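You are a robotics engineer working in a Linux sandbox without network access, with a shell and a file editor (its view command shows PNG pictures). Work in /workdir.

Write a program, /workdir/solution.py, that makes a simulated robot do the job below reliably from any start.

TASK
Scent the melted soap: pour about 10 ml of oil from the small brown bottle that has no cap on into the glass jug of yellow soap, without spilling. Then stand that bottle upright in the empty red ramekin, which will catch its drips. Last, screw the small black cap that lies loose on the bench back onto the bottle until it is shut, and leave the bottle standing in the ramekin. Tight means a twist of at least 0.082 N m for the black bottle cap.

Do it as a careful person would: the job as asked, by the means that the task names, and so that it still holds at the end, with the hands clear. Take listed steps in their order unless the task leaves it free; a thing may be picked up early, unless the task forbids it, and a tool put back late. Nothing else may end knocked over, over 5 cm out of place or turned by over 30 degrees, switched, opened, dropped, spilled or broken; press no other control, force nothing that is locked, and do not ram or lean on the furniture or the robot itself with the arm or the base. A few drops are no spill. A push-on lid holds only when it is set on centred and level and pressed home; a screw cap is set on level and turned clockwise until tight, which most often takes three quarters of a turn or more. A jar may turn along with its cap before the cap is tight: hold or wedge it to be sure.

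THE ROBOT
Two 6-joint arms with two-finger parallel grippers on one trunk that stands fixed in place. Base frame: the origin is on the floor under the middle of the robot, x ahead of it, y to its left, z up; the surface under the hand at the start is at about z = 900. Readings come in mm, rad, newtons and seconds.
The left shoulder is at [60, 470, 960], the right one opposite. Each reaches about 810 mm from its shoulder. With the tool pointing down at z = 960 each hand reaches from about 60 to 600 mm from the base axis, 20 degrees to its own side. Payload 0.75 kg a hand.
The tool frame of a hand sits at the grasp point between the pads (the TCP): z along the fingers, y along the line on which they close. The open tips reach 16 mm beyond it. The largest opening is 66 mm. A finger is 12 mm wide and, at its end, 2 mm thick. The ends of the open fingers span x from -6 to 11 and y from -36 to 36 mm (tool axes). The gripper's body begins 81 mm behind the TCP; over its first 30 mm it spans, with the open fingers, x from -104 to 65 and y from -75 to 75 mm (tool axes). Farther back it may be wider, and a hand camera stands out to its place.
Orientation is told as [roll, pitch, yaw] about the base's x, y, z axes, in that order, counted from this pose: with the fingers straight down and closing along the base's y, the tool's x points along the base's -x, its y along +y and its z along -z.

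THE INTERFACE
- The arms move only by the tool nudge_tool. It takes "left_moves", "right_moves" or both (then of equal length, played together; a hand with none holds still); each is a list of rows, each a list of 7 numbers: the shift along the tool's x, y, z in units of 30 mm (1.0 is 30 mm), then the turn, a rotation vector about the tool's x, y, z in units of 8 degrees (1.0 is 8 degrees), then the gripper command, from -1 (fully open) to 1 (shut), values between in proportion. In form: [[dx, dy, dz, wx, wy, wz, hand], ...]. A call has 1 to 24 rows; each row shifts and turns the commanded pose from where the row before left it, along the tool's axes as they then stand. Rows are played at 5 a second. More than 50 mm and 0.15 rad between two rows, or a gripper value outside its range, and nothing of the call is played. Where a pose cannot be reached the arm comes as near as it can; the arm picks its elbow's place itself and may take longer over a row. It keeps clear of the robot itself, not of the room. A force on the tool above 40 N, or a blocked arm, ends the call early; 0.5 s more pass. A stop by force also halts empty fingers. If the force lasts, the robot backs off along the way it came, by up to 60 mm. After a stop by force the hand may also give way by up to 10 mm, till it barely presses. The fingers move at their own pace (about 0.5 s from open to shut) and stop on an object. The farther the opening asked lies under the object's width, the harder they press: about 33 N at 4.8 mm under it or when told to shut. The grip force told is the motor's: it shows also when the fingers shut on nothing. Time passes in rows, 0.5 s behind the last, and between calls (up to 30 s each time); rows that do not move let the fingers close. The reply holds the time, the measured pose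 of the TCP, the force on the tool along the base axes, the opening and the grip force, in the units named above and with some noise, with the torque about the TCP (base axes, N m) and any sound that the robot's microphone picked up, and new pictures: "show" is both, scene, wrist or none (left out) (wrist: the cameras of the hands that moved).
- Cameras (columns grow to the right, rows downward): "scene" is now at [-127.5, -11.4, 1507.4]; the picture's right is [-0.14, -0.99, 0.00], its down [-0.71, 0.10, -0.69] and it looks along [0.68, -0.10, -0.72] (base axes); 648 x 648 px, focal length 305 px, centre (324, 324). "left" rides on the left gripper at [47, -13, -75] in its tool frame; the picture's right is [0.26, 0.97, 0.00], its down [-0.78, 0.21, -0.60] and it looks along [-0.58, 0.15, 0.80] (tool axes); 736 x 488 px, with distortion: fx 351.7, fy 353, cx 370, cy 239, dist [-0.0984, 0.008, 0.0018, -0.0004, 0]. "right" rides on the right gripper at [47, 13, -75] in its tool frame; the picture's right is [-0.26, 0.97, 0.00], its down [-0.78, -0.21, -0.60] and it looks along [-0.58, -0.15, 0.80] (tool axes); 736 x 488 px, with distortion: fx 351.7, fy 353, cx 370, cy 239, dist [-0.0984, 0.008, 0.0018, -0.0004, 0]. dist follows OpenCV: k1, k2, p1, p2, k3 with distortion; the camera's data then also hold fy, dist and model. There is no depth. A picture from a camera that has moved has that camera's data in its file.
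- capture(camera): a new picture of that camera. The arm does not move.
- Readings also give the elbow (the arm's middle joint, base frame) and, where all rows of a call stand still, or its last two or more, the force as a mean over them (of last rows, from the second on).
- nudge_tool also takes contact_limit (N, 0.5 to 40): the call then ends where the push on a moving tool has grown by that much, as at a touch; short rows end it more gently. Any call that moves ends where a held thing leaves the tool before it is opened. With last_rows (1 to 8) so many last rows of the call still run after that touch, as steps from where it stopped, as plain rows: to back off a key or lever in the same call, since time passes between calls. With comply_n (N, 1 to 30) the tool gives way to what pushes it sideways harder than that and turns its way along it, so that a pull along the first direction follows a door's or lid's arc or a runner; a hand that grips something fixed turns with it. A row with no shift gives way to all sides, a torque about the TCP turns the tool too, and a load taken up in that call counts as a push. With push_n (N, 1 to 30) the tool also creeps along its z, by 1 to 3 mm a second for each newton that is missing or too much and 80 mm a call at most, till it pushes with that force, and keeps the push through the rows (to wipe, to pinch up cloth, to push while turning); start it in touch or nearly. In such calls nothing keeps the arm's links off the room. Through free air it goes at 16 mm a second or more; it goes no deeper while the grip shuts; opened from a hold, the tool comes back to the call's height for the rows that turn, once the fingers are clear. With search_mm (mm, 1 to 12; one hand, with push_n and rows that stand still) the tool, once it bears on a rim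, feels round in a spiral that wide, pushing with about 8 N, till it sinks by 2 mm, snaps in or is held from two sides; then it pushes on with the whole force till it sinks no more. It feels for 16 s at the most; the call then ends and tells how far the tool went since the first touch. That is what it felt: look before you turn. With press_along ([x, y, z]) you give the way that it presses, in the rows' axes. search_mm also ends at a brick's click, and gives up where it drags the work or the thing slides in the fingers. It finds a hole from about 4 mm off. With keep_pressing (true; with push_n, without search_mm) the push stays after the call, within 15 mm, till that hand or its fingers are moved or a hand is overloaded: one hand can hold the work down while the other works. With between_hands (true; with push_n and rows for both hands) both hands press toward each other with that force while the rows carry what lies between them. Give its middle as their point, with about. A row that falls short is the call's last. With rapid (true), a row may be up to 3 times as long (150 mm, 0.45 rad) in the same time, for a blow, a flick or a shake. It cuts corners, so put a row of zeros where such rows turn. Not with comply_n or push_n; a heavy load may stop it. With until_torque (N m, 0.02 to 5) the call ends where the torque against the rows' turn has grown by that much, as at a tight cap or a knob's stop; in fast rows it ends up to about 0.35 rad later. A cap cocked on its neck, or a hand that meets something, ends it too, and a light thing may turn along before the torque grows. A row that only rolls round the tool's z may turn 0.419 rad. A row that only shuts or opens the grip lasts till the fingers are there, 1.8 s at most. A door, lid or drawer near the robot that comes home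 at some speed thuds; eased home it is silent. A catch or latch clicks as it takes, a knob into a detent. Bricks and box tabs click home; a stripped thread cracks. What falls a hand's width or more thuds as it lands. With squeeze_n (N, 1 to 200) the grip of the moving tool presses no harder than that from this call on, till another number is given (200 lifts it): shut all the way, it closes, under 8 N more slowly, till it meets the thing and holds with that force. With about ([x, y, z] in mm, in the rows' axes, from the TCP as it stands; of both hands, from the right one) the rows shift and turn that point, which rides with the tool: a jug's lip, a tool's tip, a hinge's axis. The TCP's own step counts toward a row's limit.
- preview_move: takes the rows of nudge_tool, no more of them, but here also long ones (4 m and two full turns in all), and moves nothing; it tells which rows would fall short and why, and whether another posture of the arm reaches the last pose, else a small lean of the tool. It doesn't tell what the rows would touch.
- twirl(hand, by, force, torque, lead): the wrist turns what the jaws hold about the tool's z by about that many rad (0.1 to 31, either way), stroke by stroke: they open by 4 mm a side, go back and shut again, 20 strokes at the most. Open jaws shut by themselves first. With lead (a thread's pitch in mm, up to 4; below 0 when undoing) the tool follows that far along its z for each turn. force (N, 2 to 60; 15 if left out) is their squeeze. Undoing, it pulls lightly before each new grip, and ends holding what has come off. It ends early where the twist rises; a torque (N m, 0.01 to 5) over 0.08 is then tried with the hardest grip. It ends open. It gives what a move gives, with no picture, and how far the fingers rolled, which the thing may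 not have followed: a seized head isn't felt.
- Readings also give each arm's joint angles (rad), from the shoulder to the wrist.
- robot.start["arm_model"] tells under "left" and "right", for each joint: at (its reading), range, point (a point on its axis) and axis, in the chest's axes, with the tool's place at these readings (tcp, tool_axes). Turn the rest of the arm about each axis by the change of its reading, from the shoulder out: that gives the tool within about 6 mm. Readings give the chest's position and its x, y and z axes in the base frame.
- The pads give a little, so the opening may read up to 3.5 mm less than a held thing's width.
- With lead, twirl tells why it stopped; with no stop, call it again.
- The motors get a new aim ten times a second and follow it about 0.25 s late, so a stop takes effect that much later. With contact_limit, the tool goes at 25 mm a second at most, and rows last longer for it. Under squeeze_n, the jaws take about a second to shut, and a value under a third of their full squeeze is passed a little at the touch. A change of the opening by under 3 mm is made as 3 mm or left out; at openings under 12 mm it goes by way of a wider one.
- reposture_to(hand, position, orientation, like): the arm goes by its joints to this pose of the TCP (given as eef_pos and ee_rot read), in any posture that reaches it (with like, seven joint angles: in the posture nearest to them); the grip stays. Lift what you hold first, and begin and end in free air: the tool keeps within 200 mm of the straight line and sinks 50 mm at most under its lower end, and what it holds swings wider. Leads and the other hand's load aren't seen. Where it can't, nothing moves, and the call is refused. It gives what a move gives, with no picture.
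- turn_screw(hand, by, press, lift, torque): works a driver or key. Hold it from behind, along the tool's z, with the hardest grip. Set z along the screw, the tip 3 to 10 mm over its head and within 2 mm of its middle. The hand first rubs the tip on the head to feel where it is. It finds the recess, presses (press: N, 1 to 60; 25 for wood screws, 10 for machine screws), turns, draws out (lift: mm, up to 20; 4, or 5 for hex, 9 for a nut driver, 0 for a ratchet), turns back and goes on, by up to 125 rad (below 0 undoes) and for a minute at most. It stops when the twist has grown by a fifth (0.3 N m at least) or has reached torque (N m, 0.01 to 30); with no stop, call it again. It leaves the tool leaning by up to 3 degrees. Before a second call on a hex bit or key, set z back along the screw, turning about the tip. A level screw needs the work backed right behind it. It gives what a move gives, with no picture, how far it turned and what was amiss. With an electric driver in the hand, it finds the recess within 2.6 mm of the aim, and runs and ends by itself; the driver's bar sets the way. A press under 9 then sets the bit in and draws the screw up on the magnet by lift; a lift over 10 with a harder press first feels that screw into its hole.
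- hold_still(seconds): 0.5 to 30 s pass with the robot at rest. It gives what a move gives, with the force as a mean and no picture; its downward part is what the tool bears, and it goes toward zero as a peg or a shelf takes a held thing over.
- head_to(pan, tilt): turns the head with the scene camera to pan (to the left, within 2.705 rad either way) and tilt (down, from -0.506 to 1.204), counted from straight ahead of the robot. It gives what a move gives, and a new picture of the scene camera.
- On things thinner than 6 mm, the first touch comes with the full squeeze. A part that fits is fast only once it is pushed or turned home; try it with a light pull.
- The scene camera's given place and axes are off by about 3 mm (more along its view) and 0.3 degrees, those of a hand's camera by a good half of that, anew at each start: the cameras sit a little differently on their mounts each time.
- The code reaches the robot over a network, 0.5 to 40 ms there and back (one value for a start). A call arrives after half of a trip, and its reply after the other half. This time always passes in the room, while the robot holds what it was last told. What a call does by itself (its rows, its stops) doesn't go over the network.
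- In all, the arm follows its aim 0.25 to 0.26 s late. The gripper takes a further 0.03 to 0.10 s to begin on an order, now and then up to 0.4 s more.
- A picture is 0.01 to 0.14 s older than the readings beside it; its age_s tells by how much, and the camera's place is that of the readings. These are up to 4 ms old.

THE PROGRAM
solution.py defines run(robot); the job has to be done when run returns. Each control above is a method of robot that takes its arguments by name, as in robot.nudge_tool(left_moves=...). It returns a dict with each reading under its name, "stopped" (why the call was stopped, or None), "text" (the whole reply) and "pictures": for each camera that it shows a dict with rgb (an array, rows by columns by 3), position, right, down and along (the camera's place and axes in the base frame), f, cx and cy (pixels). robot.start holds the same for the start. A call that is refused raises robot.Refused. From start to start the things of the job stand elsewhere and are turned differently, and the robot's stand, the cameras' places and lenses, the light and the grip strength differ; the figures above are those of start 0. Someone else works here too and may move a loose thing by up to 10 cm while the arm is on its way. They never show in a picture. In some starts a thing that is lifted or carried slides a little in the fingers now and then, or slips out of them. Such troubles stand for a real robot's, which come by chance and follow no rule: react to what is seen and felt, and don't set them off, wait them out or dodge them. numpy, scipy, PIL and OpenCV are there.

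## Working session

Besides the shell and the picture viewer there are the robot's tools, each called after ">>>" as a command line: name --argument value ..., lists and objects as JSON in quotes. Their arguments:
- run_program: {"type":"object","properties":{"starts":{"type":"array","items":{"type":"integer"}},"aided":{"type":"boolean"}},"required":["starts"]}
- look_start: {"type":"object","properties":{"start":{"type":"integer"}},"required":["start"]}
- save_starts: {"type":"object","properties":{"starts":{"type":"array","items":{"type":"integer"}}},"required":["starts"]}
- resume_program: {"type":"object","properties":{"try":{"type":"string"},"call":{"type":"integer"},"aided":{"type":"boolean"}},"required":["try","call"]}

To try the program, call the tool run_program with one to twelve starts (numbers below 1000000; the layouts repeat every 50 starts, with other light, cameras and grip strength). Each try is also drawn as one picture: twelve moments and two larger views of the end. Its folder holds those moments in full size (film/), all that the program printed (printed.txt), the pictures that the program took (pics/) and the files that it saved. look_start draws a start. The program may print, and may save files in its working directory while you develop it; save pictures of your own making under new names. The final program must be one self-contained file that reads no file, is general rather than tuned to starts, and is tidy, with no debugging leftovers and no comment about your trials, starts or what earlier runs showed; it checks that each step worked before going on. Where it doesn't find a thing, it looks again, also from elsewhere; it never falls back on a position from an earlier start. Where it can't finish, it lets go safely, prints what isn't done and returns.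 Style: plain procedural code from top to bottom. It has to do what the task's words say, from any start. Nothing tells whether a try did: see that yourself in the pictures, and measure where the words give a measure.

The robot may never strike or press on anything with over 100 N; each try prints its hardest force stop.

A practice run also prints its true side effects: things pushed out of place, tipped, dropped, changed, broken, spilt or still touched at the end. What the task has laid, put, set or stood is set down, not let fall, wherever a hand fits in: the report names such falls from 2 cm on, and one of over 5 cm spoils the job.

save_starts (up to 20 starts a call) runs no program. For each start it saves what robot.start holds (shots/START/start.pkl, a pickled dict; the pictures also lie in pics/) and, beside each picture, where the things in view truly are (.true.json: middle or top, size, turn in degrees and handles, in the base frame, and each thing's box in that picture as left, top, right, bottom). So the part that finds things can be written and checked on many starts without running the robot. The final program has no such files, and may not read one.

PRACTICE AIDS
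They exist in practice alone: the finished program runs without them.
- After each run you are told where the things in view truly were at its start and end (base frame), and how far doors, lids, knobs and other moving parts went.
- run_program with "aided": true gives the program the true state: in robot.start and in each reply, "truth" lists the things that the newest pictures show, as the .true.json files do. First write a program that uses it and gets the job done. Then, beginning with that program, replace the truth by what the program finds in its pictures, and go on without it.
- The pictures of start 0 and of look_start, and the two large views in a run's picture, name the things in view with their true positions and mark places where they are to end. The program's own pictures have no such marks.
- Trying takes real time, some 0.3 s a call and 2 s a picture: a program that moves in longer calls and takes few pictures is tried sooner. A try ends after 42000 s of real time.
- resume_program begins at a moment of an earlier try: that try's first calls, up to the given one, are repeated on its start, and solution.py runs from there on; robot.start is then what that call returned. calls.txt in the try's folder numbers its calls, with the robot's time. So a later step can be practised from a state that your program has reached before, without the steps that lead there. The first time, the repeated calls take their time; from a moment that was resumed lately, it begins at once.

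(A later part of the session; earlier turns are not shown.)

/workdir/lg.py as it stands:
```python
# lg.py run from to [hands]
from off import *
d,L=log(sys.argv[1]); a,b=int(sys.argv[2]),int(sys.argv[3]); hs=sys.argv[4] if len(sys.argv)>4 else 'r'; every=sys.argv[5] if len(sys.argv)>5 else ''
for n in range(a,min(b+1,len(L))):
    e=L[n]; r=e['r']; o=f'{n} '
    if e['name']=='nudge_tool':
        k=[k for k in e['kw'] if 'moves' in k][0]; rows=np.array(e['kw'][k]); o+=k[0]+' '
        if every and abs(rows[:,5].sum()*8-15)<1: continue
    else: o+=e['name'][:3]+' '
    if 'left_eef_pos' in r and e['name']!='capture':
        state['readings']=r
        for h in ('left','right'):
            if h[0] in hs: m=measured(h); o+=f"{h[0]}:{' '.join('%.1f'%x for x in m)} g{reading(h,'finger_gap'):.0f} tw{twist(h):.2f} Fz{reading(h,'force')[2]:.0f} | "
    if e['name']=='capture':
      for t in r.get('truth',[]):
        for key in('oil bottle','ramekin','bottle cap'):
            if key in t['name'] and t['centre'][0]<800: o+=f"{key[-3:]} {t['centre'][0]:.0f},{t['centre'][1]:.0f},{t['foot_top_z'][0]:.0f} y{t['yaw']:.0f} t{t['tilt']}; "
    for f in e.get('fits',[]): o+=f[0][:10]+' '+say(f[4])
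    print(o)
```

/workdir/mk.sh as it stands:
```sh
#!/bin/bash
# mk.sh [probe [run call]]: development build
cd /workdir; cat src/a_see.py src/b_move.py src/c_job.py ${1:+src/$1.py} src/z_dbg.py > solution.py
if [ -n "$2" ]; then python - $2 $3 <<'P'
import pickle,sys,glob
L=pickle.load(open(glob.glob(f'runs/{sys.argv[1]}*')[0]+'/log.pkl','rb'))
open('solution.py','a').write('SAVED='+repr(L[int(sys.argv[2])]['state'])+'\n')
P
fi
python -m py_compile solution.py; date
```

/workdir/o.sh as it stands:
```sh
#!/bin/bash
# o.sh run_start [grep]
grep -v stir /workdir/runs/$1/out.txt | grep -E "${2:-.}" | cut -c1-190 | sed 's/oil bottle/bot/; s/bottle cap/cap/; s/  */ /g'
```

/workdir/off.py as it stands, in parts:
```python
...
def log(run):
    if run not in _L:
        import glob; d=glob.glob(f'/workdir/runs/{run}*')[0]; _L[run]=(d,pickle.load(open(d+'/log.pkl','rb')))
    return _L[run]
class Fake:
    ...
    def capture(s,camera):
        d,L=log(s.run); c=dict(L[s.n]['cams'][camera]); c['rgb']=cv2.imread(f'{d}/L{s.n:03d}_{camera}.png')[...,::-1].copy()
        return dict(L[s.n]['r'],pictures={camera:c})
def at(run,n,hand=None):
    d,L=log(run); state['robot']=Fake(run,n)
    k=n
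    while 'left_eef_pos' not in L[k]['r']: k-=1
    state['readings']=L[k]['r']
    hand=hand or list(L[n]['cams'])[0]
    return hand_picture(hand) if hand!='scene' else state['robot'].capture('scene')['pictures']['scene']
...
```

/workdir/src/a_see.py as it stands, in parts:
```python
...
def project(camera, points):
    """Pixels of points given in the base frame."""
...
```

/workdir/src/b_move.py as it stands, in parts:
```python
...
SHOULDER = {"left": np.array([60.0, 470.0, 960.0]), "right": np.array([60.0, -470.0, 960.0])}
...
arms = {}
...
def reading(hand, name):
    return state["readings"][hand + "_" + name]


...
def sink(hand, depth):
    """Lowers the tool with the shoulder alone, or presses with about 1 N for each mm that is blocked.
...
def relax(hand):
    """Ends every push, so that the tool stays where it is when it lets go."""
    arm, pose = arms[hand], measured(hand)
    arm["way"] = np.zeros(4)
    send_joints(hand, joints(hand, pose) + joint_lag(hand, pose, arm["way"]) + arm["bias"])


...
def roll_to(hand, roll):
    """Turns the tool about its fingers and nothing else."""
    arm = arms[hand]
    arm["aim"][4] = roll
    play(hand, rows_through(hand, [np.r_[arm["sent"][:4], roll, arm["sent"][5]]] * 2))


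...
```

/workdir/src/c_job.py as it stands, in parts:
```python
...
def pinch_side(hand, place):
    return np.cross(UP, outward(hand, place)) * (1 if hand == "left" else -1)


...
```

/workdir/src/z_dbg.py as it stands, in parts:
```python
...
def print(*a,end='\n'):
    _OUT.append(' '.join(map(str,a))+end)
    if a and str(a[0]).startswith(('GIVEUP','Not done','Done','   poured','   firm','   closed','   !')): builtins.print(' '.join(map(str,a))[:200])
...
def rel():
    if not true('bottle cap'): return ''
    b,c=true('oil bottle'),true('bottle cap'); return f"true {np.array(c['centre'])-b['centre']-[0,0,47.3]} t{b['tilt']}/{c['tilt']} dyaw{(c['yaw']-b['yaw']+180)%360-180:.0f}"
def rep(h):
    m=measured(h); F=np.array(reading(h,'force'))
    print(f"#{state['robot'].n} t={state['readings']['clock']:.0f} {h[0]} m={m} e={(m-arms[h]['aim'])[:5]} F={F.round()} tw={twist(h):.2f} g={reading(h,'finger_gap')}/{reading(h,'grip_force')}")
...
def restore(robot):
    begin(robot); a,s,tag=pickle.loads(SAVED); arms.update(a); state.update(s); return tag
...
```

View /workdir/m.png

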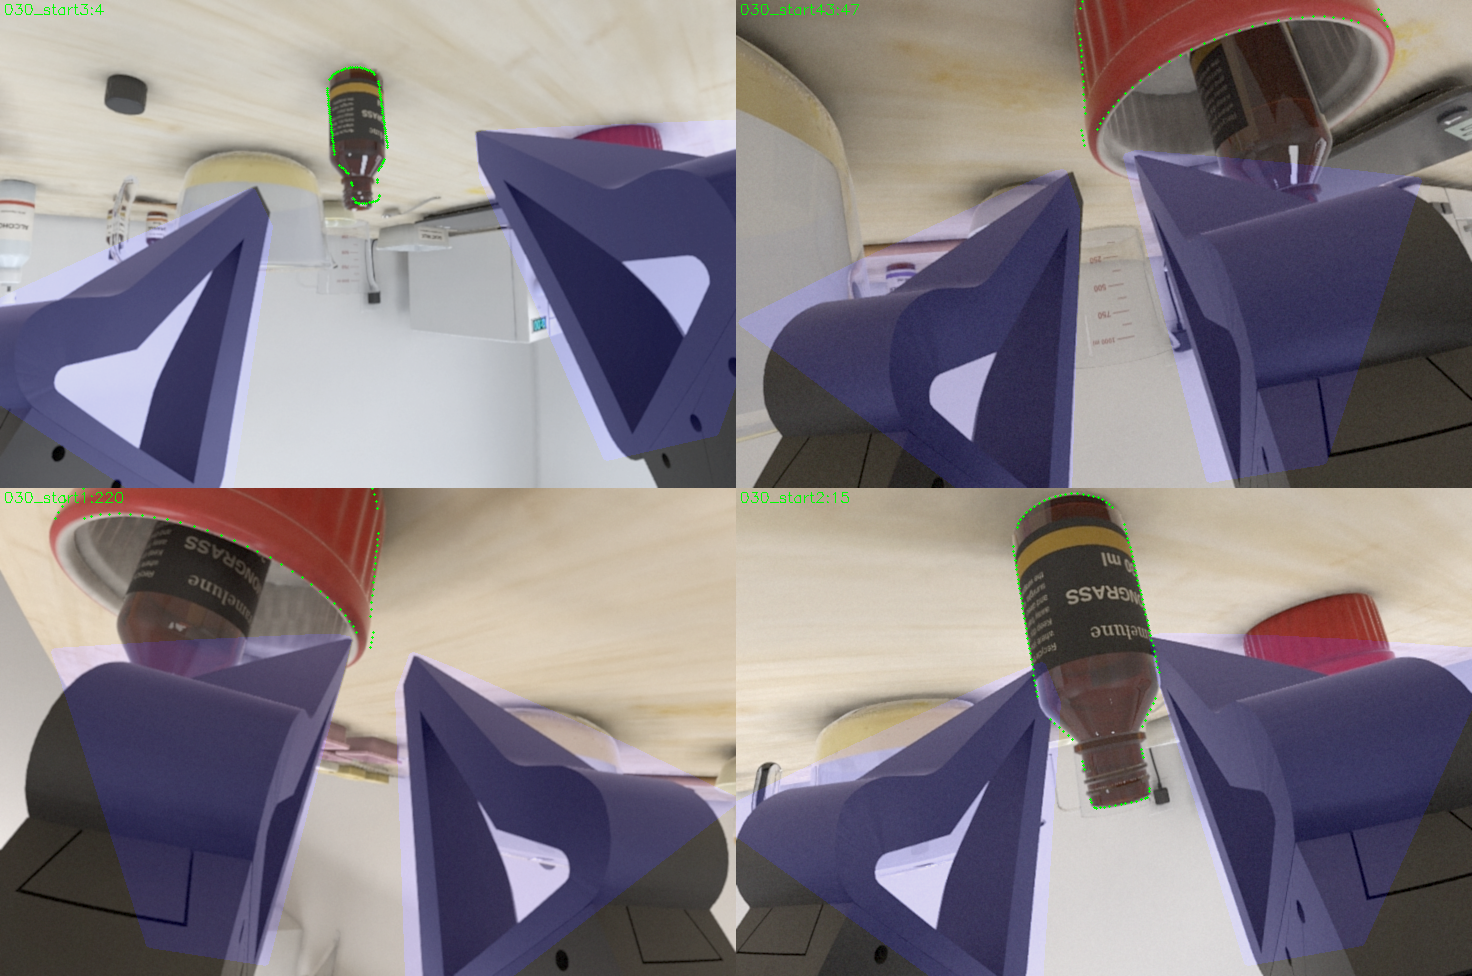

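```bash
cd /workdir && python - <<'E'
from off import *
for run in ('030_start0','030_start1','030_start47','029_start11'):
    d,L=log(run)
    for n,e in enumerate(L):
        if 'state' in e:
            a,s,t=pickle.loads(e['state'])
            h=a['right']['holds']
            if h and abs(h['foot'][0])<12: print(run,n,h['foot'],np.degrees(h['axis'][:2]),'slant',a['right']['slant'],a['left']['slant'],a['right']['bias']*1000)
d,L=log('030_start0')
for n in range(138,159):
    r=L[n]['r']
    if 'right_force' in r: print(n,r['right_force'],r['right_wrist_torque'],r['right_finger_gap'],r['right_joint angles'],'| L',r['left_eef_pos'],r['left_force'])
for run in ('030_start0','030_start1','030_start47','028_start43','028_start47','028_start0'):
    d,L=log(run)
    for n,e in enumerate(L[1:],1):
        r=e['r']; p=L[n-1]['r']
        for h in SHOULDER:
            if 1.5<r.get(h+'_finger_gap',0)<11 and p.get(h+'_finger_gap',0)>15:
                f=[f for k in range(n-4,n) for f in L[k].get('fits',[])][-1][4]; c=f['foot']+46*f['axis']
                print(run,n,h,r[h+'_finger_gap'],'side before/after',[round((np.array(q[h+'_eef_pos'])-c)@pinch_side(h,np.array(q[h+'_eef_pos'])),1) for q in (p,r)],'z',round(r[h+'_eef_pos'][2]-c[2],1),p[h+'_force'])
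E
python - <<'E'
import cv2,glob,numpy as np
fs=sorted(glob.glob('/workdir/runs/030_start43/film/*.png')); print([f[-11:] for f in fs])
ims=[cv2.imread(f) for f in fs[4:10]]; print(ims[0].shape)
ims=[cv2.resize(i[180:400,220:500],None,fx=2.2,fy=2.2,interpolation=cv2.INTER_CUBIC) for i in ims]
cv2.imwrite('/workdir/m.png',np.vstack([np.hstack(ims[:3]),np.hstack(ims[3:])]))
E
```

```text
030_start0 123 [-1.2  1.5 21.7] [ 0.1 -0.5] slant [ 1.9 -6.1] [-1.6  1.3] [-1.  -2.3 -0.6 -0.7]
030_start0 139 [-1.2  1.5 21.7] [ 0.1 -0.5] slant [ 1.9 -6.1] [-1.6  1.3] [-1.  -2.3 -0.6 -0.7]
030_start1 97 [-0.   1.2 23. ] [0.3 1.3] slant [ 1.6 -0.8] [-1.1 -4. ] [-2.7  2.8  2.3  2.8]
030_start1 116 [-0.   1.2 23. ] [0.3 1.3] slant [ 1.6 -0.8] [-1.1 -4. ] [-2.7  2.8  2.3  2.8]
030_start47 130 [ 1.1  1.8 21.1] [ 0.3 -0.2] slant [ 0.3 -3.4] [-0.1  0.7] [-0.4 -5.6  7.7 -5.3]
030_start47 141 [ 1.1  1.8 21.1] [ 0.3 -0.2] slant [ 0.3 -3.4] [-0.1  0.7] [-0.4 -5.6  7.7 -5.3]
029_start11 124 [ 0.4  1.  22.2] [0.9 0.5] slant [-0.7 -1.7] [-1.1 -2.7] [ -0.8 -10.6  12.9  -7.9]
029_start11 142 [ 0.4  1.  22.2] [0.9 0.5] slant [-0.7 -1.7] [-1.1 -2.7] [ -0.8 -10.6  12.9  -7.9]
138 [-7.5, -9.7, 7.9] [-0.12, 0.12, -0.01] 21.1 [0.892, 0.456, 0.0, 1.119, 0.094, 1.642, 1.955] | L [338.2, -81.1, 959.3] [-1.3, 2.0, 3.9]
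140 [-1.4, -1.9, 0.8] [0.08, 0.02, 0.05] 21.1 [0.892, 0.457, 0.0, 1.117, 0.094, 1.644, 1.958] | L [338.2, -81.1, 959.3] [-1.7, 2.2, 4.3]
141 [-6.7, -7.4, 5.4] [-0.04, -0.12, -0.02] 21.1 [0.892, 0.457, 0.0, 1.117, 0.094, 1.644, 1.958] | L [338.2, -81.1, 959.3] [-2.2, 2.7, 4.4]
142 [-13.7, -10.9, 8.4] [0.03, -0.49, -0.18] 16.7 [0.899, 0.459, 0.0, 1.114, 0.105, 1.656, 1.183] | L [340.5, -79.8, 959.4] [-0.4, 3.9, 5.4]
143 [-14.0, -13.5, 3.3] [0.28, 0.09, 0.38] 16.7 [0.899, 0.459, 0.0, 1.114, 0.105, 1.649, 1.405] | L [340.2, -79.9, 959.4] [-0.9, 3.1, 3.3]
144 [-14.6, -16.1, 1.1] [1.17, -0.52, 0.68] 16.7 [0.897, 0.461, 0.0, 1.11, 0.099, 1.646, 1.646] | L [340.6, -79.7, 959.4] [-0.5, 3.2, 2.9]
145 [-7.6, -6.6, 4.3] [0.58, -0.44, 0.25] 16.5 [0.897, 0.461, 0.0, 1.11, 0.098, 1.641, 1.932] | L [340.0, -80.0, 959.4] [0.2, 2.0, 3.0]
146 [-0.9, 3.1, 9.2] [-0.31, 0.12, 0.11] 16.0 [0.895, 0.464, 0.0, 1.105, 0.101, 1.641, 2.21] | L [339.0, -80.8, 959.5] [-1.0, 1.6, 4.5]
147 [6.3, 10.1, 15.6] [-0.37, 0.27, 0.18] 15.8 [0.894, 0.463, 0.0, 1.105, 0.098, 1.635, 2.475] | L [338.5, -81.2, 959.8] [-1.8, 1.3, 3.5]
148 [-1.9, -1.6, 7.4] [0.11, -0.24, 0.09] 15.5 [0.89, 0.463, 0.0, 1.103, 0.093, 1.634, 2.733] | L [337.9, -81.4, 960.1] [-1.7, 1.5, 5.3]
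149 [5.1, 8.2, 11.7] [-0.33, -0.01, 0.1] 15.4 [0.89, 0.463, 0.0, 1.103, 0.093, 1.634, 2.733] | L [337.9, -81.4, 960.1] [-1.9, 0.6, 4.9]
150 [-0.8, 1.1, 3.2] [0.23, -0.18, 0.01] 31.4 [0.89, 0.466, 0.0, 1.108, 0.094, 1.639, 2.742] | L [338.8, -80.9, 959.6] [-0.6, 1.3, 5.2]
151 [1.5, 3.9, 5.6] [-0.2, 0.09, -0.06] 31.8 [0.892, 0.471, 0.0, 1.114, 0.098, 1.648, 1.178] | L [339.7, -80.3, 959.6] [-1.0, 1.8, 5.3]
152 [-0.5, -0.6, -0.2] [0.24, -0.05, -0.06] 31.6 [0.892, 0.471, 0.0, 1.114, 0.098, 1.648, 1.178] | L [339.7, -80.3, 959.6] [-0.1, 2.1, 4.4]
153 [13.1, 18.1, 4.3] [-0.31, 0.21, -0.02] 31.6 [0.892, 0.471, 0.0, 1.114, 0.099, 1.646, 1.176] | L [339.7, -80.2, 959.6] [-1.0, 1.3, 5.2]
154 [9.7, 12.4, -2.1] [0.27, -0.05, -0.1] 31.6 [0.89, 0.464, 0.0, 1.114, 0.098, 1.646, 1.176] | L [339.9, -80.2, 959.5] [-0.8, 1.5, 5.2]
155 [6.1, 5.8, -4.4] [0.29, -0.14, -0.04] 31.4 [0.901, 0.459, 0.0, 1.115, 0.094, 1.655, 1.175] | L [339.8, -80.2, 959.5] [-1.2, 1.5, 5.0]
156 [3.7, 3.2, -6.6] [0.32, -0.12, 0.0] 31.4 [0.902, 0.459, 0.0, 1.115, 0.094, 1.656, 1.175] | L [339.8, -80.2, 959.5] [-1.5, 1.6, 4.7]
157 [-0.2, -0.5, -7.9] [0.26, -0.1, 0.01] 31.4 [0.902, 0.459, 0.0, 1.115, 0.094, 1.656, 1.175] | L [339.8, -80.2, 959.5] [-0.1, 1.4, 4.2]
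158 [7.1, 12.0, 0.3] [-0.22, 0.07, -0.01] 0.0 [0.906, 0.456, 0.0, 1.114, 0.101, 1.653, 1.175] | L [343.0, -78.6, 959.1] [1.1, 1.3, 6.1]
030_start0 30 left 5.7 side before/after [np.float64(42.0), np.float64(40.9)] z 0.2 [2.2, -0.7, 8.4]
030_start1 31 left 4.8 side before/after [np.float64(43.2), np.float64(42.6)] z 2.9 [-6.6, 3.9, 6.7]
030_start1 241 left 5.3 side before/after [np.float64(45.5), np.float64(44.8)] z -3.2 [0.0, -2.3, 9.5]
030_start47 79 left 5.3 side before/after [np.float64(42.4), np.float64(41.9)] z -1.8 [2.4, 1.1, 7.2]
030_start47 228 left 4.3 side before/after [np.float64(42.0), np.float64(42.4)] z 2.6 [2.7, -7.3, -7.0]
028_start43 135 right 6.0 side before/after [np.float64(40.0), np.float64(39.9)] z 0.2 [-19.7, -10.9, -1.7]
028_start47 150 left 5.9 side before/after [np.float64(42.0), np.float64(43.1)] z -2.4 [10.6, -5.0, 0.1]
028_start0 99 left 5.7 side before/after [np.float64(42.1), np.float64(41.0)] z 0.8 [2.3, -2.0, 7.7]
['m/00_0s.png', '/01_14s.png', '/02_23s.png', '/03_42s.png', '/04_55s.png', '/05_68s.png', '/06_80s.png', '/07_92s.png', '08_105s.png', '09_125s.png', '10_132s.png', '11_150s.png']
(400, 640, 3)
```

View /workdir/m.png

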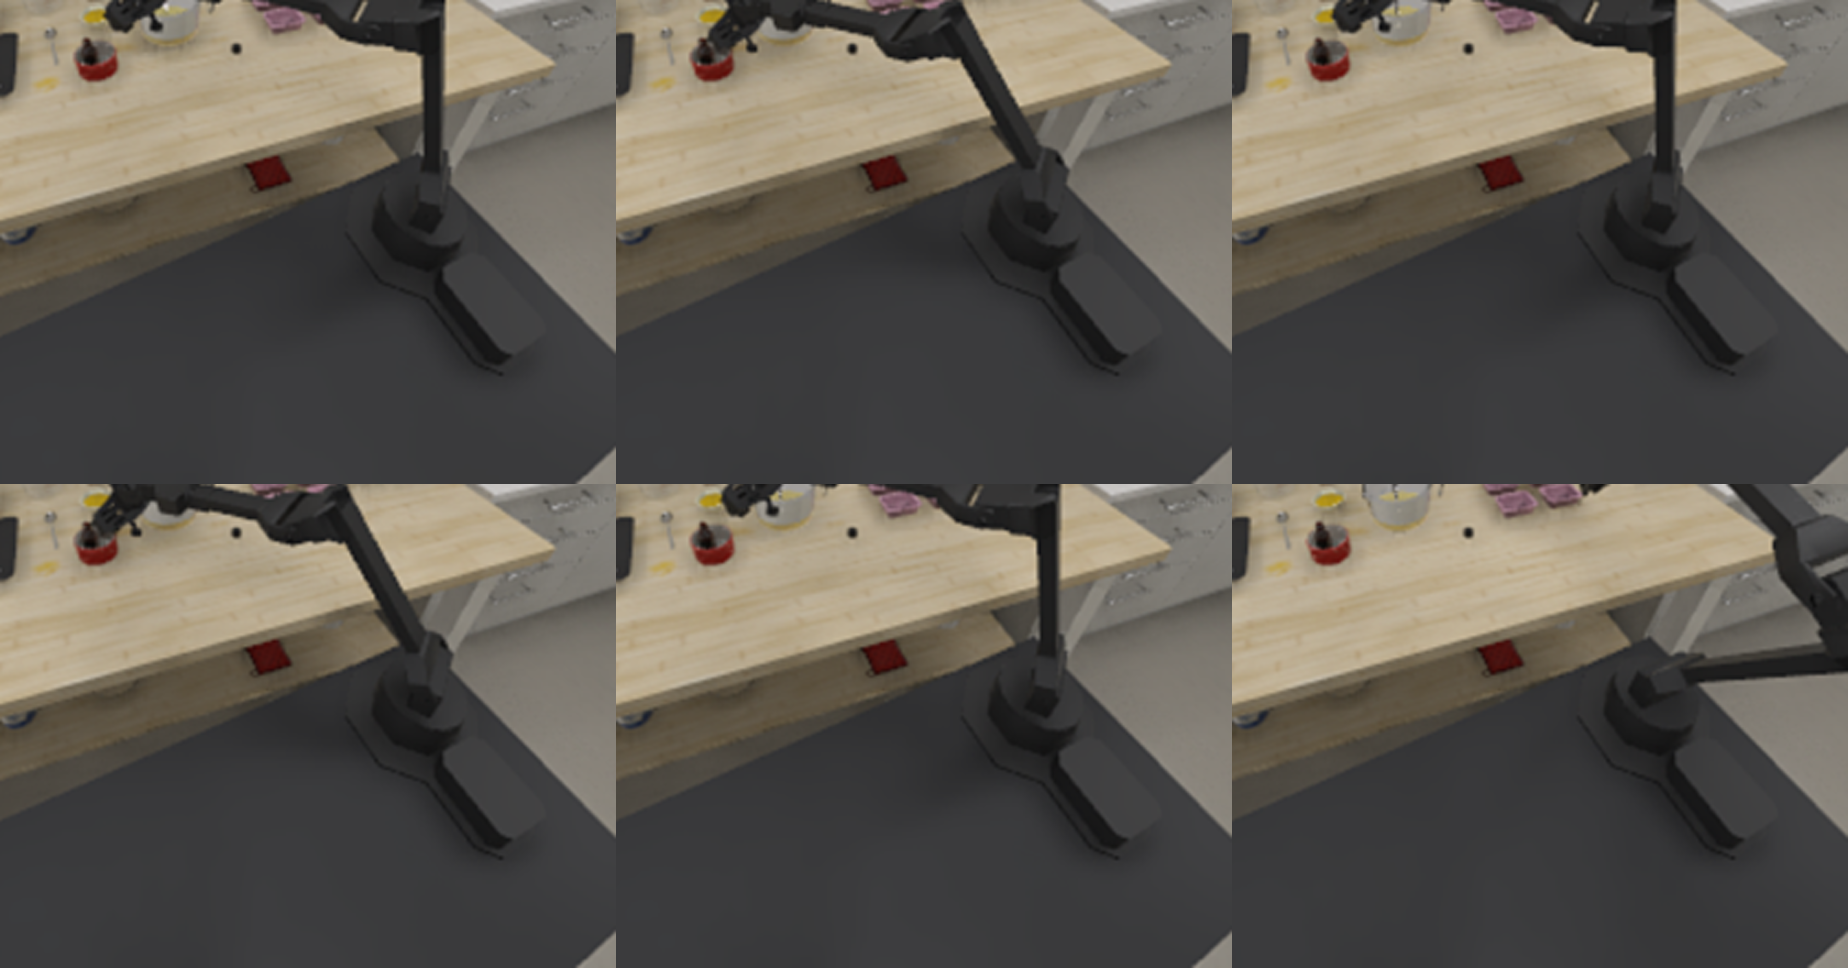

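```bash
cd /workdir && cat > src/p7.py <<'E'
def probe(robot):
    global VERB
    place,bottle=restore(robot); VERB=1
    hand='right'; mid=arms[hand]['sent'][4]
    relax(hand); sink(hand,6)
    for d in (0,-12,-24,-34,-45,-30,-15,0,15,30,45):
        roll_to(hand,mid+d); rep('left'); print('      ',reading(hand,'wrist_torque'))
        if d in (0,-24,-45,-15,45): robot.capture(camera='scene'); robot.capture(camera='left'); print(rel())
E
./mk.sh p7 030_start0 139
```

```text
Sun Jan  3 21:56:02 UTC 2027
```

>>> resume_program --try "030_start0" --call 139 --aided true

```text
start 0: the program ran to its end; ended at 178 s after 25 calls; force stops 0; side effects: ramekin was pushed out of place; lemongrass oil is still touched; lemongrass oil/cap is still touched; ramekin is still touched; picture: runs/031_start0/film.png
truly, at the start (base frame, mm): lemongrass oil bottle middle [419.0, -6.0, 939.0], turned 117.0 degrees; glass measuring jug middle [653.0, -74.0, 954.0], turned 109.0 degrees; ramekin middle [402.0, 101.0, 923.0], turned -22.0 degrees; microwave time dial middle [613.0, 615.0, 1046.0], turned to 0.0 degrees (shut 0.0, open 330.0); kitchen scale tare button middle [538.0, 320.0, 919.0], slid to -0.0 (shut 0.0, open 2.0); soap mould middle [605.0, -458.0, 914.0], turned -87.0 degrees; microwave start button middle [623.0, 594.0, 946.0], slid to -0.0 (shut 0.0, open 2.0); soap mould middle [599.0, -333.0, 914.0], turned -87.0 degrees; kitchen scale middle [621.0, 379.0, 909.0], turned -87.0 degrees; microwave stop button middle [621.0, 638.0, 946.0], slid to -0.0 (shut 0.0, open 2.0); black bottle cap middle [537.0, -190.0, 908.0], turned -87.0 degrees
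truly, at the end (base frame, mm): lemongrass oil bottle middle [347.0, -89.0, 949.0], turned 117.0 degrees; glass measuring jug middle [653.0, -74.0, 954.0], turned 109.0 degrees; ramekin middle [359.0, -85.0, 924.0], turned -56.0 degrees; black bottle cap middle [345.0, -92.0, 986.0], turned 91.0 degrees; stirring spoon middle [682.0, -54.0, 965.0], turned 171.0 degrees; soap mould middle [599.0, -333.0, 914.0], turned -87.0 degrees; soap mould middle [699.0, -328.0, 914.0], turned -87.0 degrees; small dish middle [736.0, 112.0, 916.0], turned -87.0 degrees
truly, parts that move: microwave time dial turns from 0 (shut) to 330 (open) degrees: 0 at the start, 0 to 0 on the way, 0 at the end; kitchen scale tare button slides from 0 (shut) to 2 (open) mm: -0 at the start, -0 to -0 on the way, -0 at the end; microwave start button slides from 0 (shut) to 2 (open) mm: -0 at the start, -0 to -0 on the way, -0 at the end; microwave stop button slides from 0 (shut) to 2 (open) mm: -0 at the start, -0 to -0 on the way, -0 at the end; on key of the thermometer slides from 0 (shut) to 2 (open) mm: -0 at the start, -0 to -0 on the way, -0 at the end
```

```bash
cd /workdir && ./o.sh 031_start0 | sed 's/ e=\[[^]]*\]//' | paste - - - | cut -c1-260; ls runs/031_start0/*.png; python - <<'E'
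import cv2,glob,numpy as np
from off import *
d,L=log('031_start0')
S=[];W=[]
for n,e in enumerate(L):
    if n and 'scene' in e['cams']:
        c=at('031_start0',n); p=project(c,np.array([330,-50,1030.])).astype(int)
        i=(255*(c['rgb'][p[1]-75:p[1]+75,p[0]-75:p[0]+75,::-1]/255.)**.45).astype(np.uint8); S.append(cv2.resize(i,None,fx=4,fy=4,interpolation=cv2.INTER_CUBIC))
    if n and 'left' in e['cams']:
        i=cv2.imread(f'{d}/L{n:03d}_left.png'); W.append(cv2.resize((255*(i[::-1,::-1]/255.)**.45).astype(np.uint8),(600,398)))
cv2.imwrite('m.png',np.vstack([np.hstack([S[0],S[2],S[4]]),np.hstack([W[0],W[2],W[4]])]))
E
```

```text
 relax -> None #1 t=164 r m=[ 340.8 -92.2 1003.8 -4.3 114.1 5.6] F=[-5. -6. -4.] tw=0.02 g=21.1/33.2	 sink 6 -> 0.1 #2 t=165 r m=[ 340.7 -92.1 1003.7 -4.2 114.1 5.6] F=[-5. -7. 5.] tw=-0.02 g=21.1/33.0	 roll_to 114.2 -> None #3 t=166 r m=[ 340.7 -92.1 1003.7 -
#3 t=166 l m=[338. -81. 959.2 75.6 -1.7 -0.1] F=[-2. 3. 4.] tw=0.22 g=30.7/33.0	 [-0.06, -0.11, -0.03]	true [ 1. 1. -9.3] t1/1 dyaw61
 roll_to 102.2 -> None #6 t=167 r m=[ 339.9 -91.2 1003.9 -4.4 103.6 5.8] F=[-14. -15. 1.] tw=-0.41 g=20.9/33.5	#6 t=167 l m=[338.1 -80.9 959.2 75.6 -1.7 0. ] F=[-3. 2. 4.] tw=0.19 g=30.7/32.9	 [0.06, -0.42, -0.42]
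 roll_to 90.2 -> None #7 t=168 r m=[ 338.6 -90.5 1004.1 -4.7 91.6 6.2] F=[-12. -10. 6.] tw=-0.31 g=20.0/33.2	#7 t=168 l m=[338.7 -80.7 959.5 75.5 -1.8 -0. ] F=[-2. 1. 5.] tw=0.18 g=30.8/32.4	 [0.05, -0.16, -0.32]
true [ 1. 0. -9.3] t1/1 dyaw64	 roll_to 80.2 -> None #10 t=169 r m=[ 338.1 -90. 1004.2 -4.6 82.4 6.3] F=[-11. -7. 9.] tw=-0.55 g=19.2/32.7	#10 t=169 l m=[340.2 -80. 959.6 75.5 -1.8 -0. ] F=[-1. 2. 6.] tw=0.18 g=30.8/33.3
 [-0.4, -0.14, -0.5]	 roll_to 69.2 -> None #11 t=170 r m=[ 336.8 -89.7 1004.2 -4.7 70. 6.3] F=[-8. -4. 14.] tw=-0.19 g=16.8/33.3	#11 t=170 l m=[341.5 -79.2 959.6 75.6 -2.4 0. ] F=[0. 3. 4.] tw=0.29 g=30.8/33.2
 [-0.15, -0.25, -0.17]	true [ 1. 1. -9.3] t2/2 dyaw63	 roll_to 84.2 -> None #14 t=172 r m=[ 337.7 -88.3 1004. -4.2 82.5 6.1] F=[-0. 1. 12.] tw=0.49 g=16.7/32.9
#14 t=172 l m=[341.7 -79.1 959.6 75.6 -2.2 -0.1] F=[0. 4. 3.] tw=0.43 g=30.7/32.8	 [0.29, 0.18, 0.46]	 roll_to 99.2 -> None #15 t=173 r m=[ 339.4 -88.3 1004.3 -3.9 96. 6. ] F=[-8. -8. 4.] tw=0.93 g=16.7/33.1
#15 t=173 l m=[341.7 -79.1 959.5 75.5 -3.5 0.1] F=[0. 6. 2.] tw=0.62 g=30.7/32.6	 [1.02, -0.44, 0.81]	true [ 1. -1. -9.3] t2/2 dyaw39
 roll_to 114.2 -> None #18 t=174 r m=[ 340.5 -88. 1004.1 -3.7 112.9 5.7] F=[ 2. 4. 11.] tw=0.31 g=16.7/33.2	#18 t=174 l m=[340.6 -79.8 959.6 75.6 -2.3 0. ] F=[-2. 4. 3.] tw=0.42 g=30.7/33.2	 [0.2, -0.25, 0.29]
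true [ 1. -2. -9.3] t3/3 dyaw23	 roll_to 129.2 -> None #21 t=175 r m=[ 341. -87.8 1004.1 -3.7 128.7 5.8] F=[-6. -4. 5.] tw=0.10 g=16.2/33.0	#21 t=175 l m=[339.3 -80.5 959.7 75.6 -0.6 0.1] F=[-1. 3. 4.] tw=0.02 g=30.7/32.8
 [-0.2, 0.13, 0.13]	 roll_to 144.2 -> None #22 t=176 r m=[ 342.9 -88. 1004.3 -3.4 143.7 5.7] F=[-5. -5. 4.] tw=0.14 g=16.1/33.1	#22 t=176 l m=[338.8 -81.1 960. 75.6 0. -0. ] F=[-2. 3. 3.] tw=-0.13 g=30.7/33.4
 [-0.04, 0.21, 0.15]	 roll_to 159.2 -> None #23 t=178 r m=[ 345.3 -88.7 1004.5 -3.1 158.5 5.4] F=[0. 0. 8.] tw=0.12 g=15.7/33.3	#23 t=178 l m=[338.6 -81.2 960.1 75.6 0.2 0. ] F=[-1. 3. 4.] tw=-0.14 g=30.7/33.1
 [-0.01, 0.0, 0.12]	true [ -2. -3. -10.3] t4/5 dyaw-26	
runs/031_start0/L004_scene.png
runs/031_start0/L005_left.png
runs/031_start0/L008_scene.png
runs/031_start0/L009_left.png
runs/031_start0/L012_scene.png
runs/031_start0/L013_left.png
runs/031_start0/L016_scene.png
runs/031_start0/L017_left.png
runs/031_start0/L019_scene.png
runs/031_start0/L020_left.png
runs/031_start0/L024_scene.png
runs/031_start0/L025_left.png
runs/031_start0/film.png
```

View /workdir/m.png

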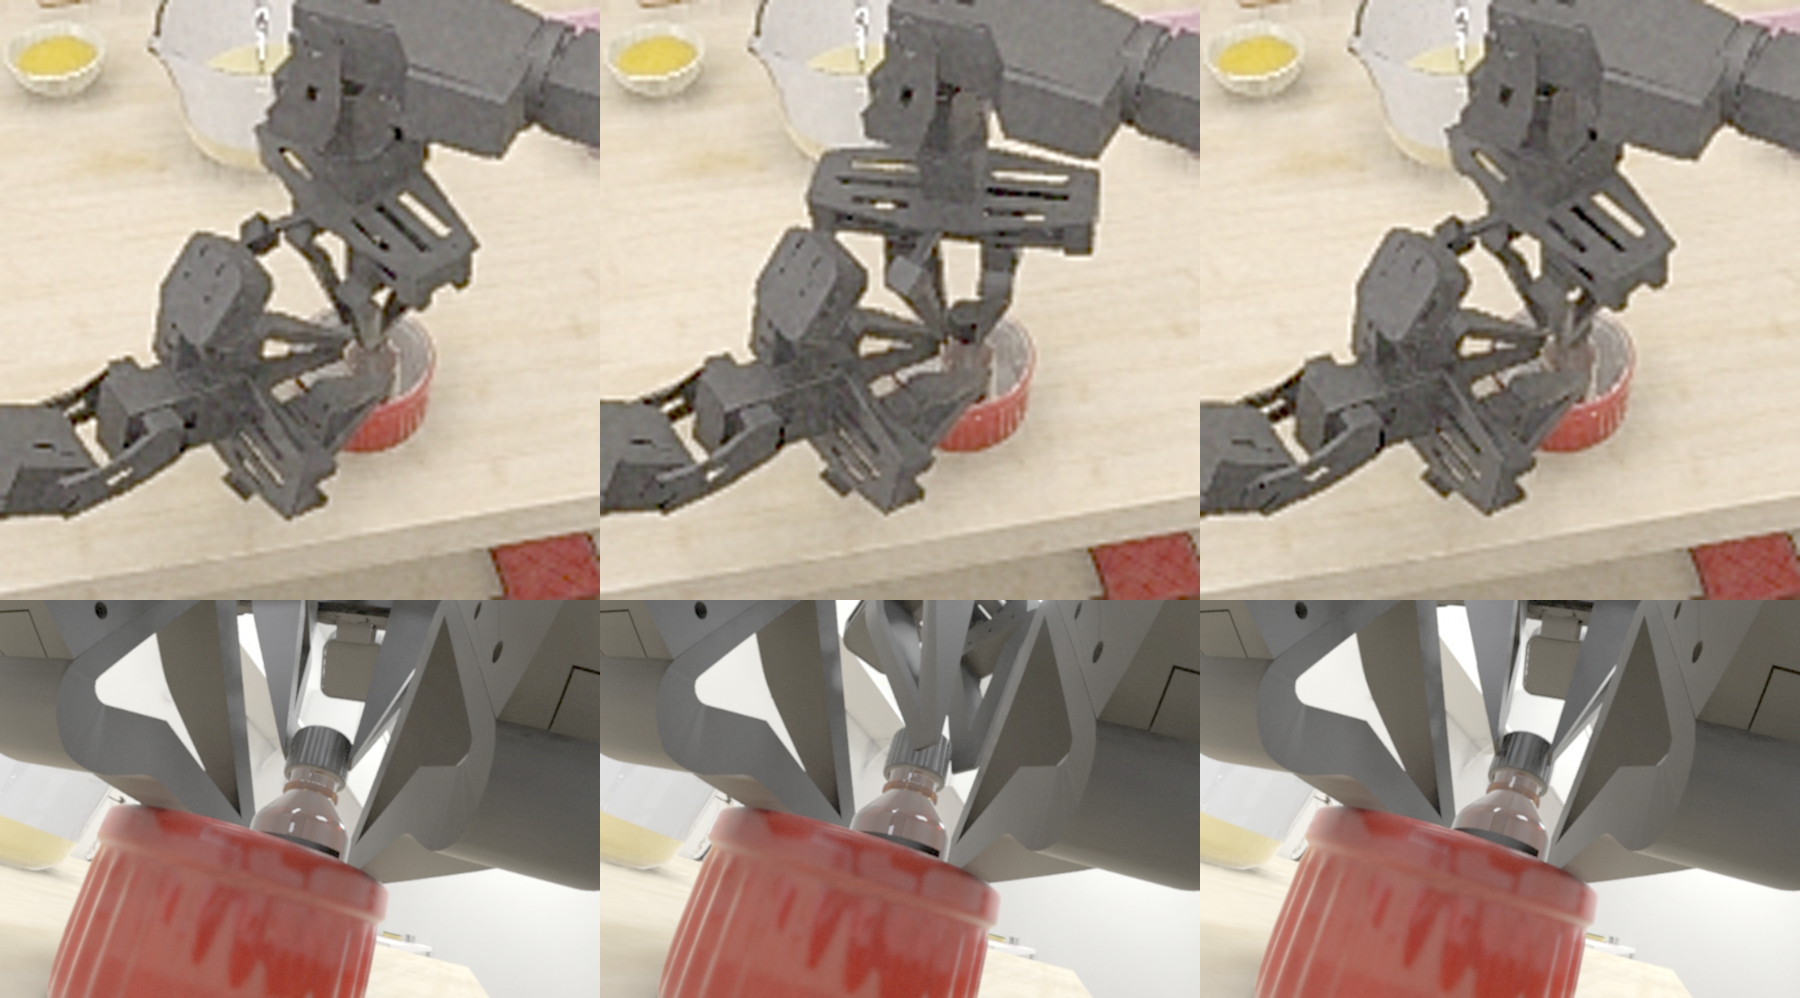

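```bash
cd /workdir && python lg.py 030_start1 115 135 r | cut -c1-130; python lg.py 030_start47 141 160 r| cut -c1-130; python lg.py 029_start11 142 150 r| cut -c1-130; ./o.sh 030_start1 'hover|sunk|regrip'; ./o.sh 030_start47 'hover|sunk|regrip'
```

```text
115 r r:361.8 -88.8 999.9 -3.5 82.6 0.5 g22 tw-0.07 Fz6 | 
116 r r:361.8 -88.8 999.7 -3.5 112.0 0.6 g22 tw0.11 Fz0 | 
117 r r:361.8 -88.8 999.7 -3.6 112.0 0.7 g22 tw0.09 Fz-3 | 
118 r r:361.9 -88.8 999.7 -3.6 112.1 0.7 g22 tw0.08 Fz5 | 
119 r r:362.0 -88.3 999.8 -3.4 67.6 0.8 g22 tw-0.01 Fz7 | 
120 r r:362.2 -88.4 999.8 -3.5 81.8 0.8 g22 tw0.05 Fz5 | 
121 r r:362.5 -88.8 999.6 -3.7 96.9 0.7 g22 tw0.08 Fz6 | 
122 r r:362.5 -88.9 999.6 -3.8 111.8 0.8 g22 tw0.06 Fz8 | 
123 r r:362.5 -88.9 999.5 -3.8 126.8 0.7 g22 tw0.03 Fz6 | 
124 r r:362.3 -88.7 999.5 -3.8 142.0 0.8 g22 tw0.08 Fz7 | 
125 r r:362.1 -88.4 999.4 -3.8 156.9 0.7 g22 tw0.08 Fz7 | 
126 r r:362.2 -88.4 999.3 -3.8 157.0 0.7 g22 tw0.10 Fz16 | 
127 r r:362.2 -88.5 997.7 -3.8 157.1 0.7 g31 tw0.04 Fz6 | 
128 r r:362.3 -88.7 996.5 -3.9 67.4 0.8 g31 tw-0.08 Fz5 | 
129 r r:362.3 -88.7 996.4 -3.9 67.4 0.8 g31 tw0.00 Fz-0 | 
130 r r:361.7 -89.2 997.1 -4.1 67.4 0.8 g31 tw-0.01 Fz-8 | 
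131 r r:361.7 -88.7 997.2 -4.0 67.5 0.8 g22 tw0.01 Fz3 | 
132 cap tle 359,-84,908 y166 t1; kin 367,-88,900 y-130 t0; cap 359,-84,977 y140 t1; 
133 r r:361.5 -88.8 997.0 -3.9 81.9 0.8 g22 tw0.08 Fz3 | 
134 r r:361.3 -88.6 997.0 -4.0 97.0 0.9 g22 tw0.08 Fz6 | 
135 r r:361.0 -88.4 997.0 -4.0 111.7 1.0 g22 tw0.06 Fz2 | 
141 cap tle 344,-95,908 y106 t1; kin 352,-99,900 y98 t0; cap 345,-94,978 y159 t2; 
142 r r:344.1 -96.9 1001.2 -2.5 113.5 3.0 g21 tw0.03 Fz11 | 
143 r r:344.1 -96.9 1001.1 -2.4 113.5 2.9 g21 tw0.02 Fz8 | 
144 r r:346.0 -97.1 1000.5 -2.2 70.5 2.6 g22 tw-0.50 Fz6 | 
145 r r:345.7 -97.6 1000.2 -2.5 83.0 2.8 g22 tw0.06 Fz2 | 
146 r r:345.6 -98.1 1000.1 -2.6 97.8 2.7 g22 tw0.10 Fz14 | 
147 r r:345.5 -98.4 1000.2 -2.7 112.9 2.6 g22 tw0.05 Fz6 | 
148 r r:345.4 -98.3 1000.1 -2.7 127.8 2.7 g22 tw0.10 Fz8 | 
149 r r:345.1 -98.3 1000.0 -2.7 142.9 2.8 g22 tw0.09 Fz11 | 
150 r r:343.8 -98.0 1000.0 -2.8 157.9 3.1 g22 tw0.07 Fz4 | 
151 r r:343.8 -98.0 1000.0 -2.8 158.2 3.1 g22 tw0.08 Fz11 | 
152 r r:344.7 -97.4 999.9 -2.7 158.3 2.9 g32 tw0.00 Fz6 | 
153 r r:344.8 -97.7 998.4 -2.6 68.9 2.7 g32 tw-0.04 Fz-2 | 
154 r r:345.5 -96.4 998.4 -2.3 68.3 2.8 g32 tw-0.04 Fz6 | 
155 r r:346.1 -96.9 998.3 -2.3 68.4 2.8 g32 tw0.03 Fz0 | 
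156 r r:345.9 -96.7 998.4 -2.3 68.4 3.0 g21 tw-0.05 Fz0 | 
157 cap tle 345,-97,908 y117 t0; kin 352,-99,900 y97 t0; cap 345,-96,977 y87 t0; 
158 r r:346.1 -97.2 998.2 -2.4 83.1 2.9 g21 tw0.10 Fz10 | 
159 r r:346.1 -97.5 998.3 -2.5 98.1 3.0 g21 tw0.06 Fz3 | 
160 r r:346.2 -97.6 998.3 -2.4 113.2 2.9 g21 tw0.06 Fz0 | 
142 cap tle 416,-141,908 y-135 t1; kin 431,-141,900 y163 t0; cap 416,-141,978 y-146 t1; 
143 r r:415.2 -137.4 1000.2 -1.8 99.4 1.6 g22 tw0.02 Fz2 | 
144 r r:415.5 -137.2 1000.1 -1.7 99.4 1.6 g22 tw-0.02 Fz14 | 
145 r r:414.1 -136.1 1000.1 -1.8 56.0 1.8 g21 tw-0.31 Fz10 | 
146 r r:414.4 -135.2 1000.0 -1.7 69.3 1.8 g21 tw0.09 Fz10 | 
147 r r:414.4 -134.8 999.9 -1.6 84.4 1.9 g21 tw0.07 Fz5 | 
148 r r:414.8 -134.4 999.9 -1.4 99.2 1.9 g21 tw0.08 Fz4 | 
149 r r:415.0 -134.4 999.9 -1.3 114.2 1.9 g21 tw0.07 Fz3 | 
150 r r:415.2 -134.6 999.8 -1.4 128.9 1.9 g21 tw0.07 Fz0 | 
 hover [ 2.6 -1.7 0. ] 8.3 true [-1. -1. 11.7] t0/1 dyaw18
 hover [0.6 0. 0. ] 8.7 true [ 1. -3. 11.7] t0/1 dyaw17
 sunk 0 -3.3
 sunk wiggled [ 0.4 -0.9 -9. ]
 regrip 90.0 [-0.3 -0.4 -2.6] [0.05, 0.08, 0.06, 0.03, 0.08, 0.08]
 regrip 180.0 [-0.3 0.6 1.6] [0.08, 0.08, 0.06, 0.01, 0.08, 0.06]
 regrip 270.0 [-0.3 -0.5 -2.9] [0.07, 0.12, 0.08, 0.08, 0.06, 0.08]
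 regrip 360.0 [-0.2 -0.8 -3.1] [0.05, 0.02, 0.11, 0.05, 0.09, 0.12]
 regrip 450.0 [-0.1 -0.8 -4. ] [0.05, 0.08, 0.1, 0.04, 0.07, 0.1]
 hover [ 0.1 -1.6 0. ] 8.8 true [ 0. 1. 10.7] t0/2 dyaw56
 hover [ 0.1 -0.1 0. ] 7.7 true [ 0. -1. 9.7] t0/2 dyaw56
 sunk 0 -11.4
 regrip 90.0 [-0.1 0.4 -2.1] [0.06, 0.1, 0.05, 0.1, 0.09, 0.07]
 regrip 180.0 [-0.4 0.4 -3.6] [0.1, 0.06, 0.06, 0.07, 0.07, 0.07]
 regrip 270.0 [ 0.7 0.2 -4.5] [0.06, 0.06, 0.08, 0.05, 0.08, 0.08]
 regrip 360.0 [ 0.7 -0.1 -3.1] [0.07, 0.08, 0.09, 0.07, 0.07, 0.07]
```

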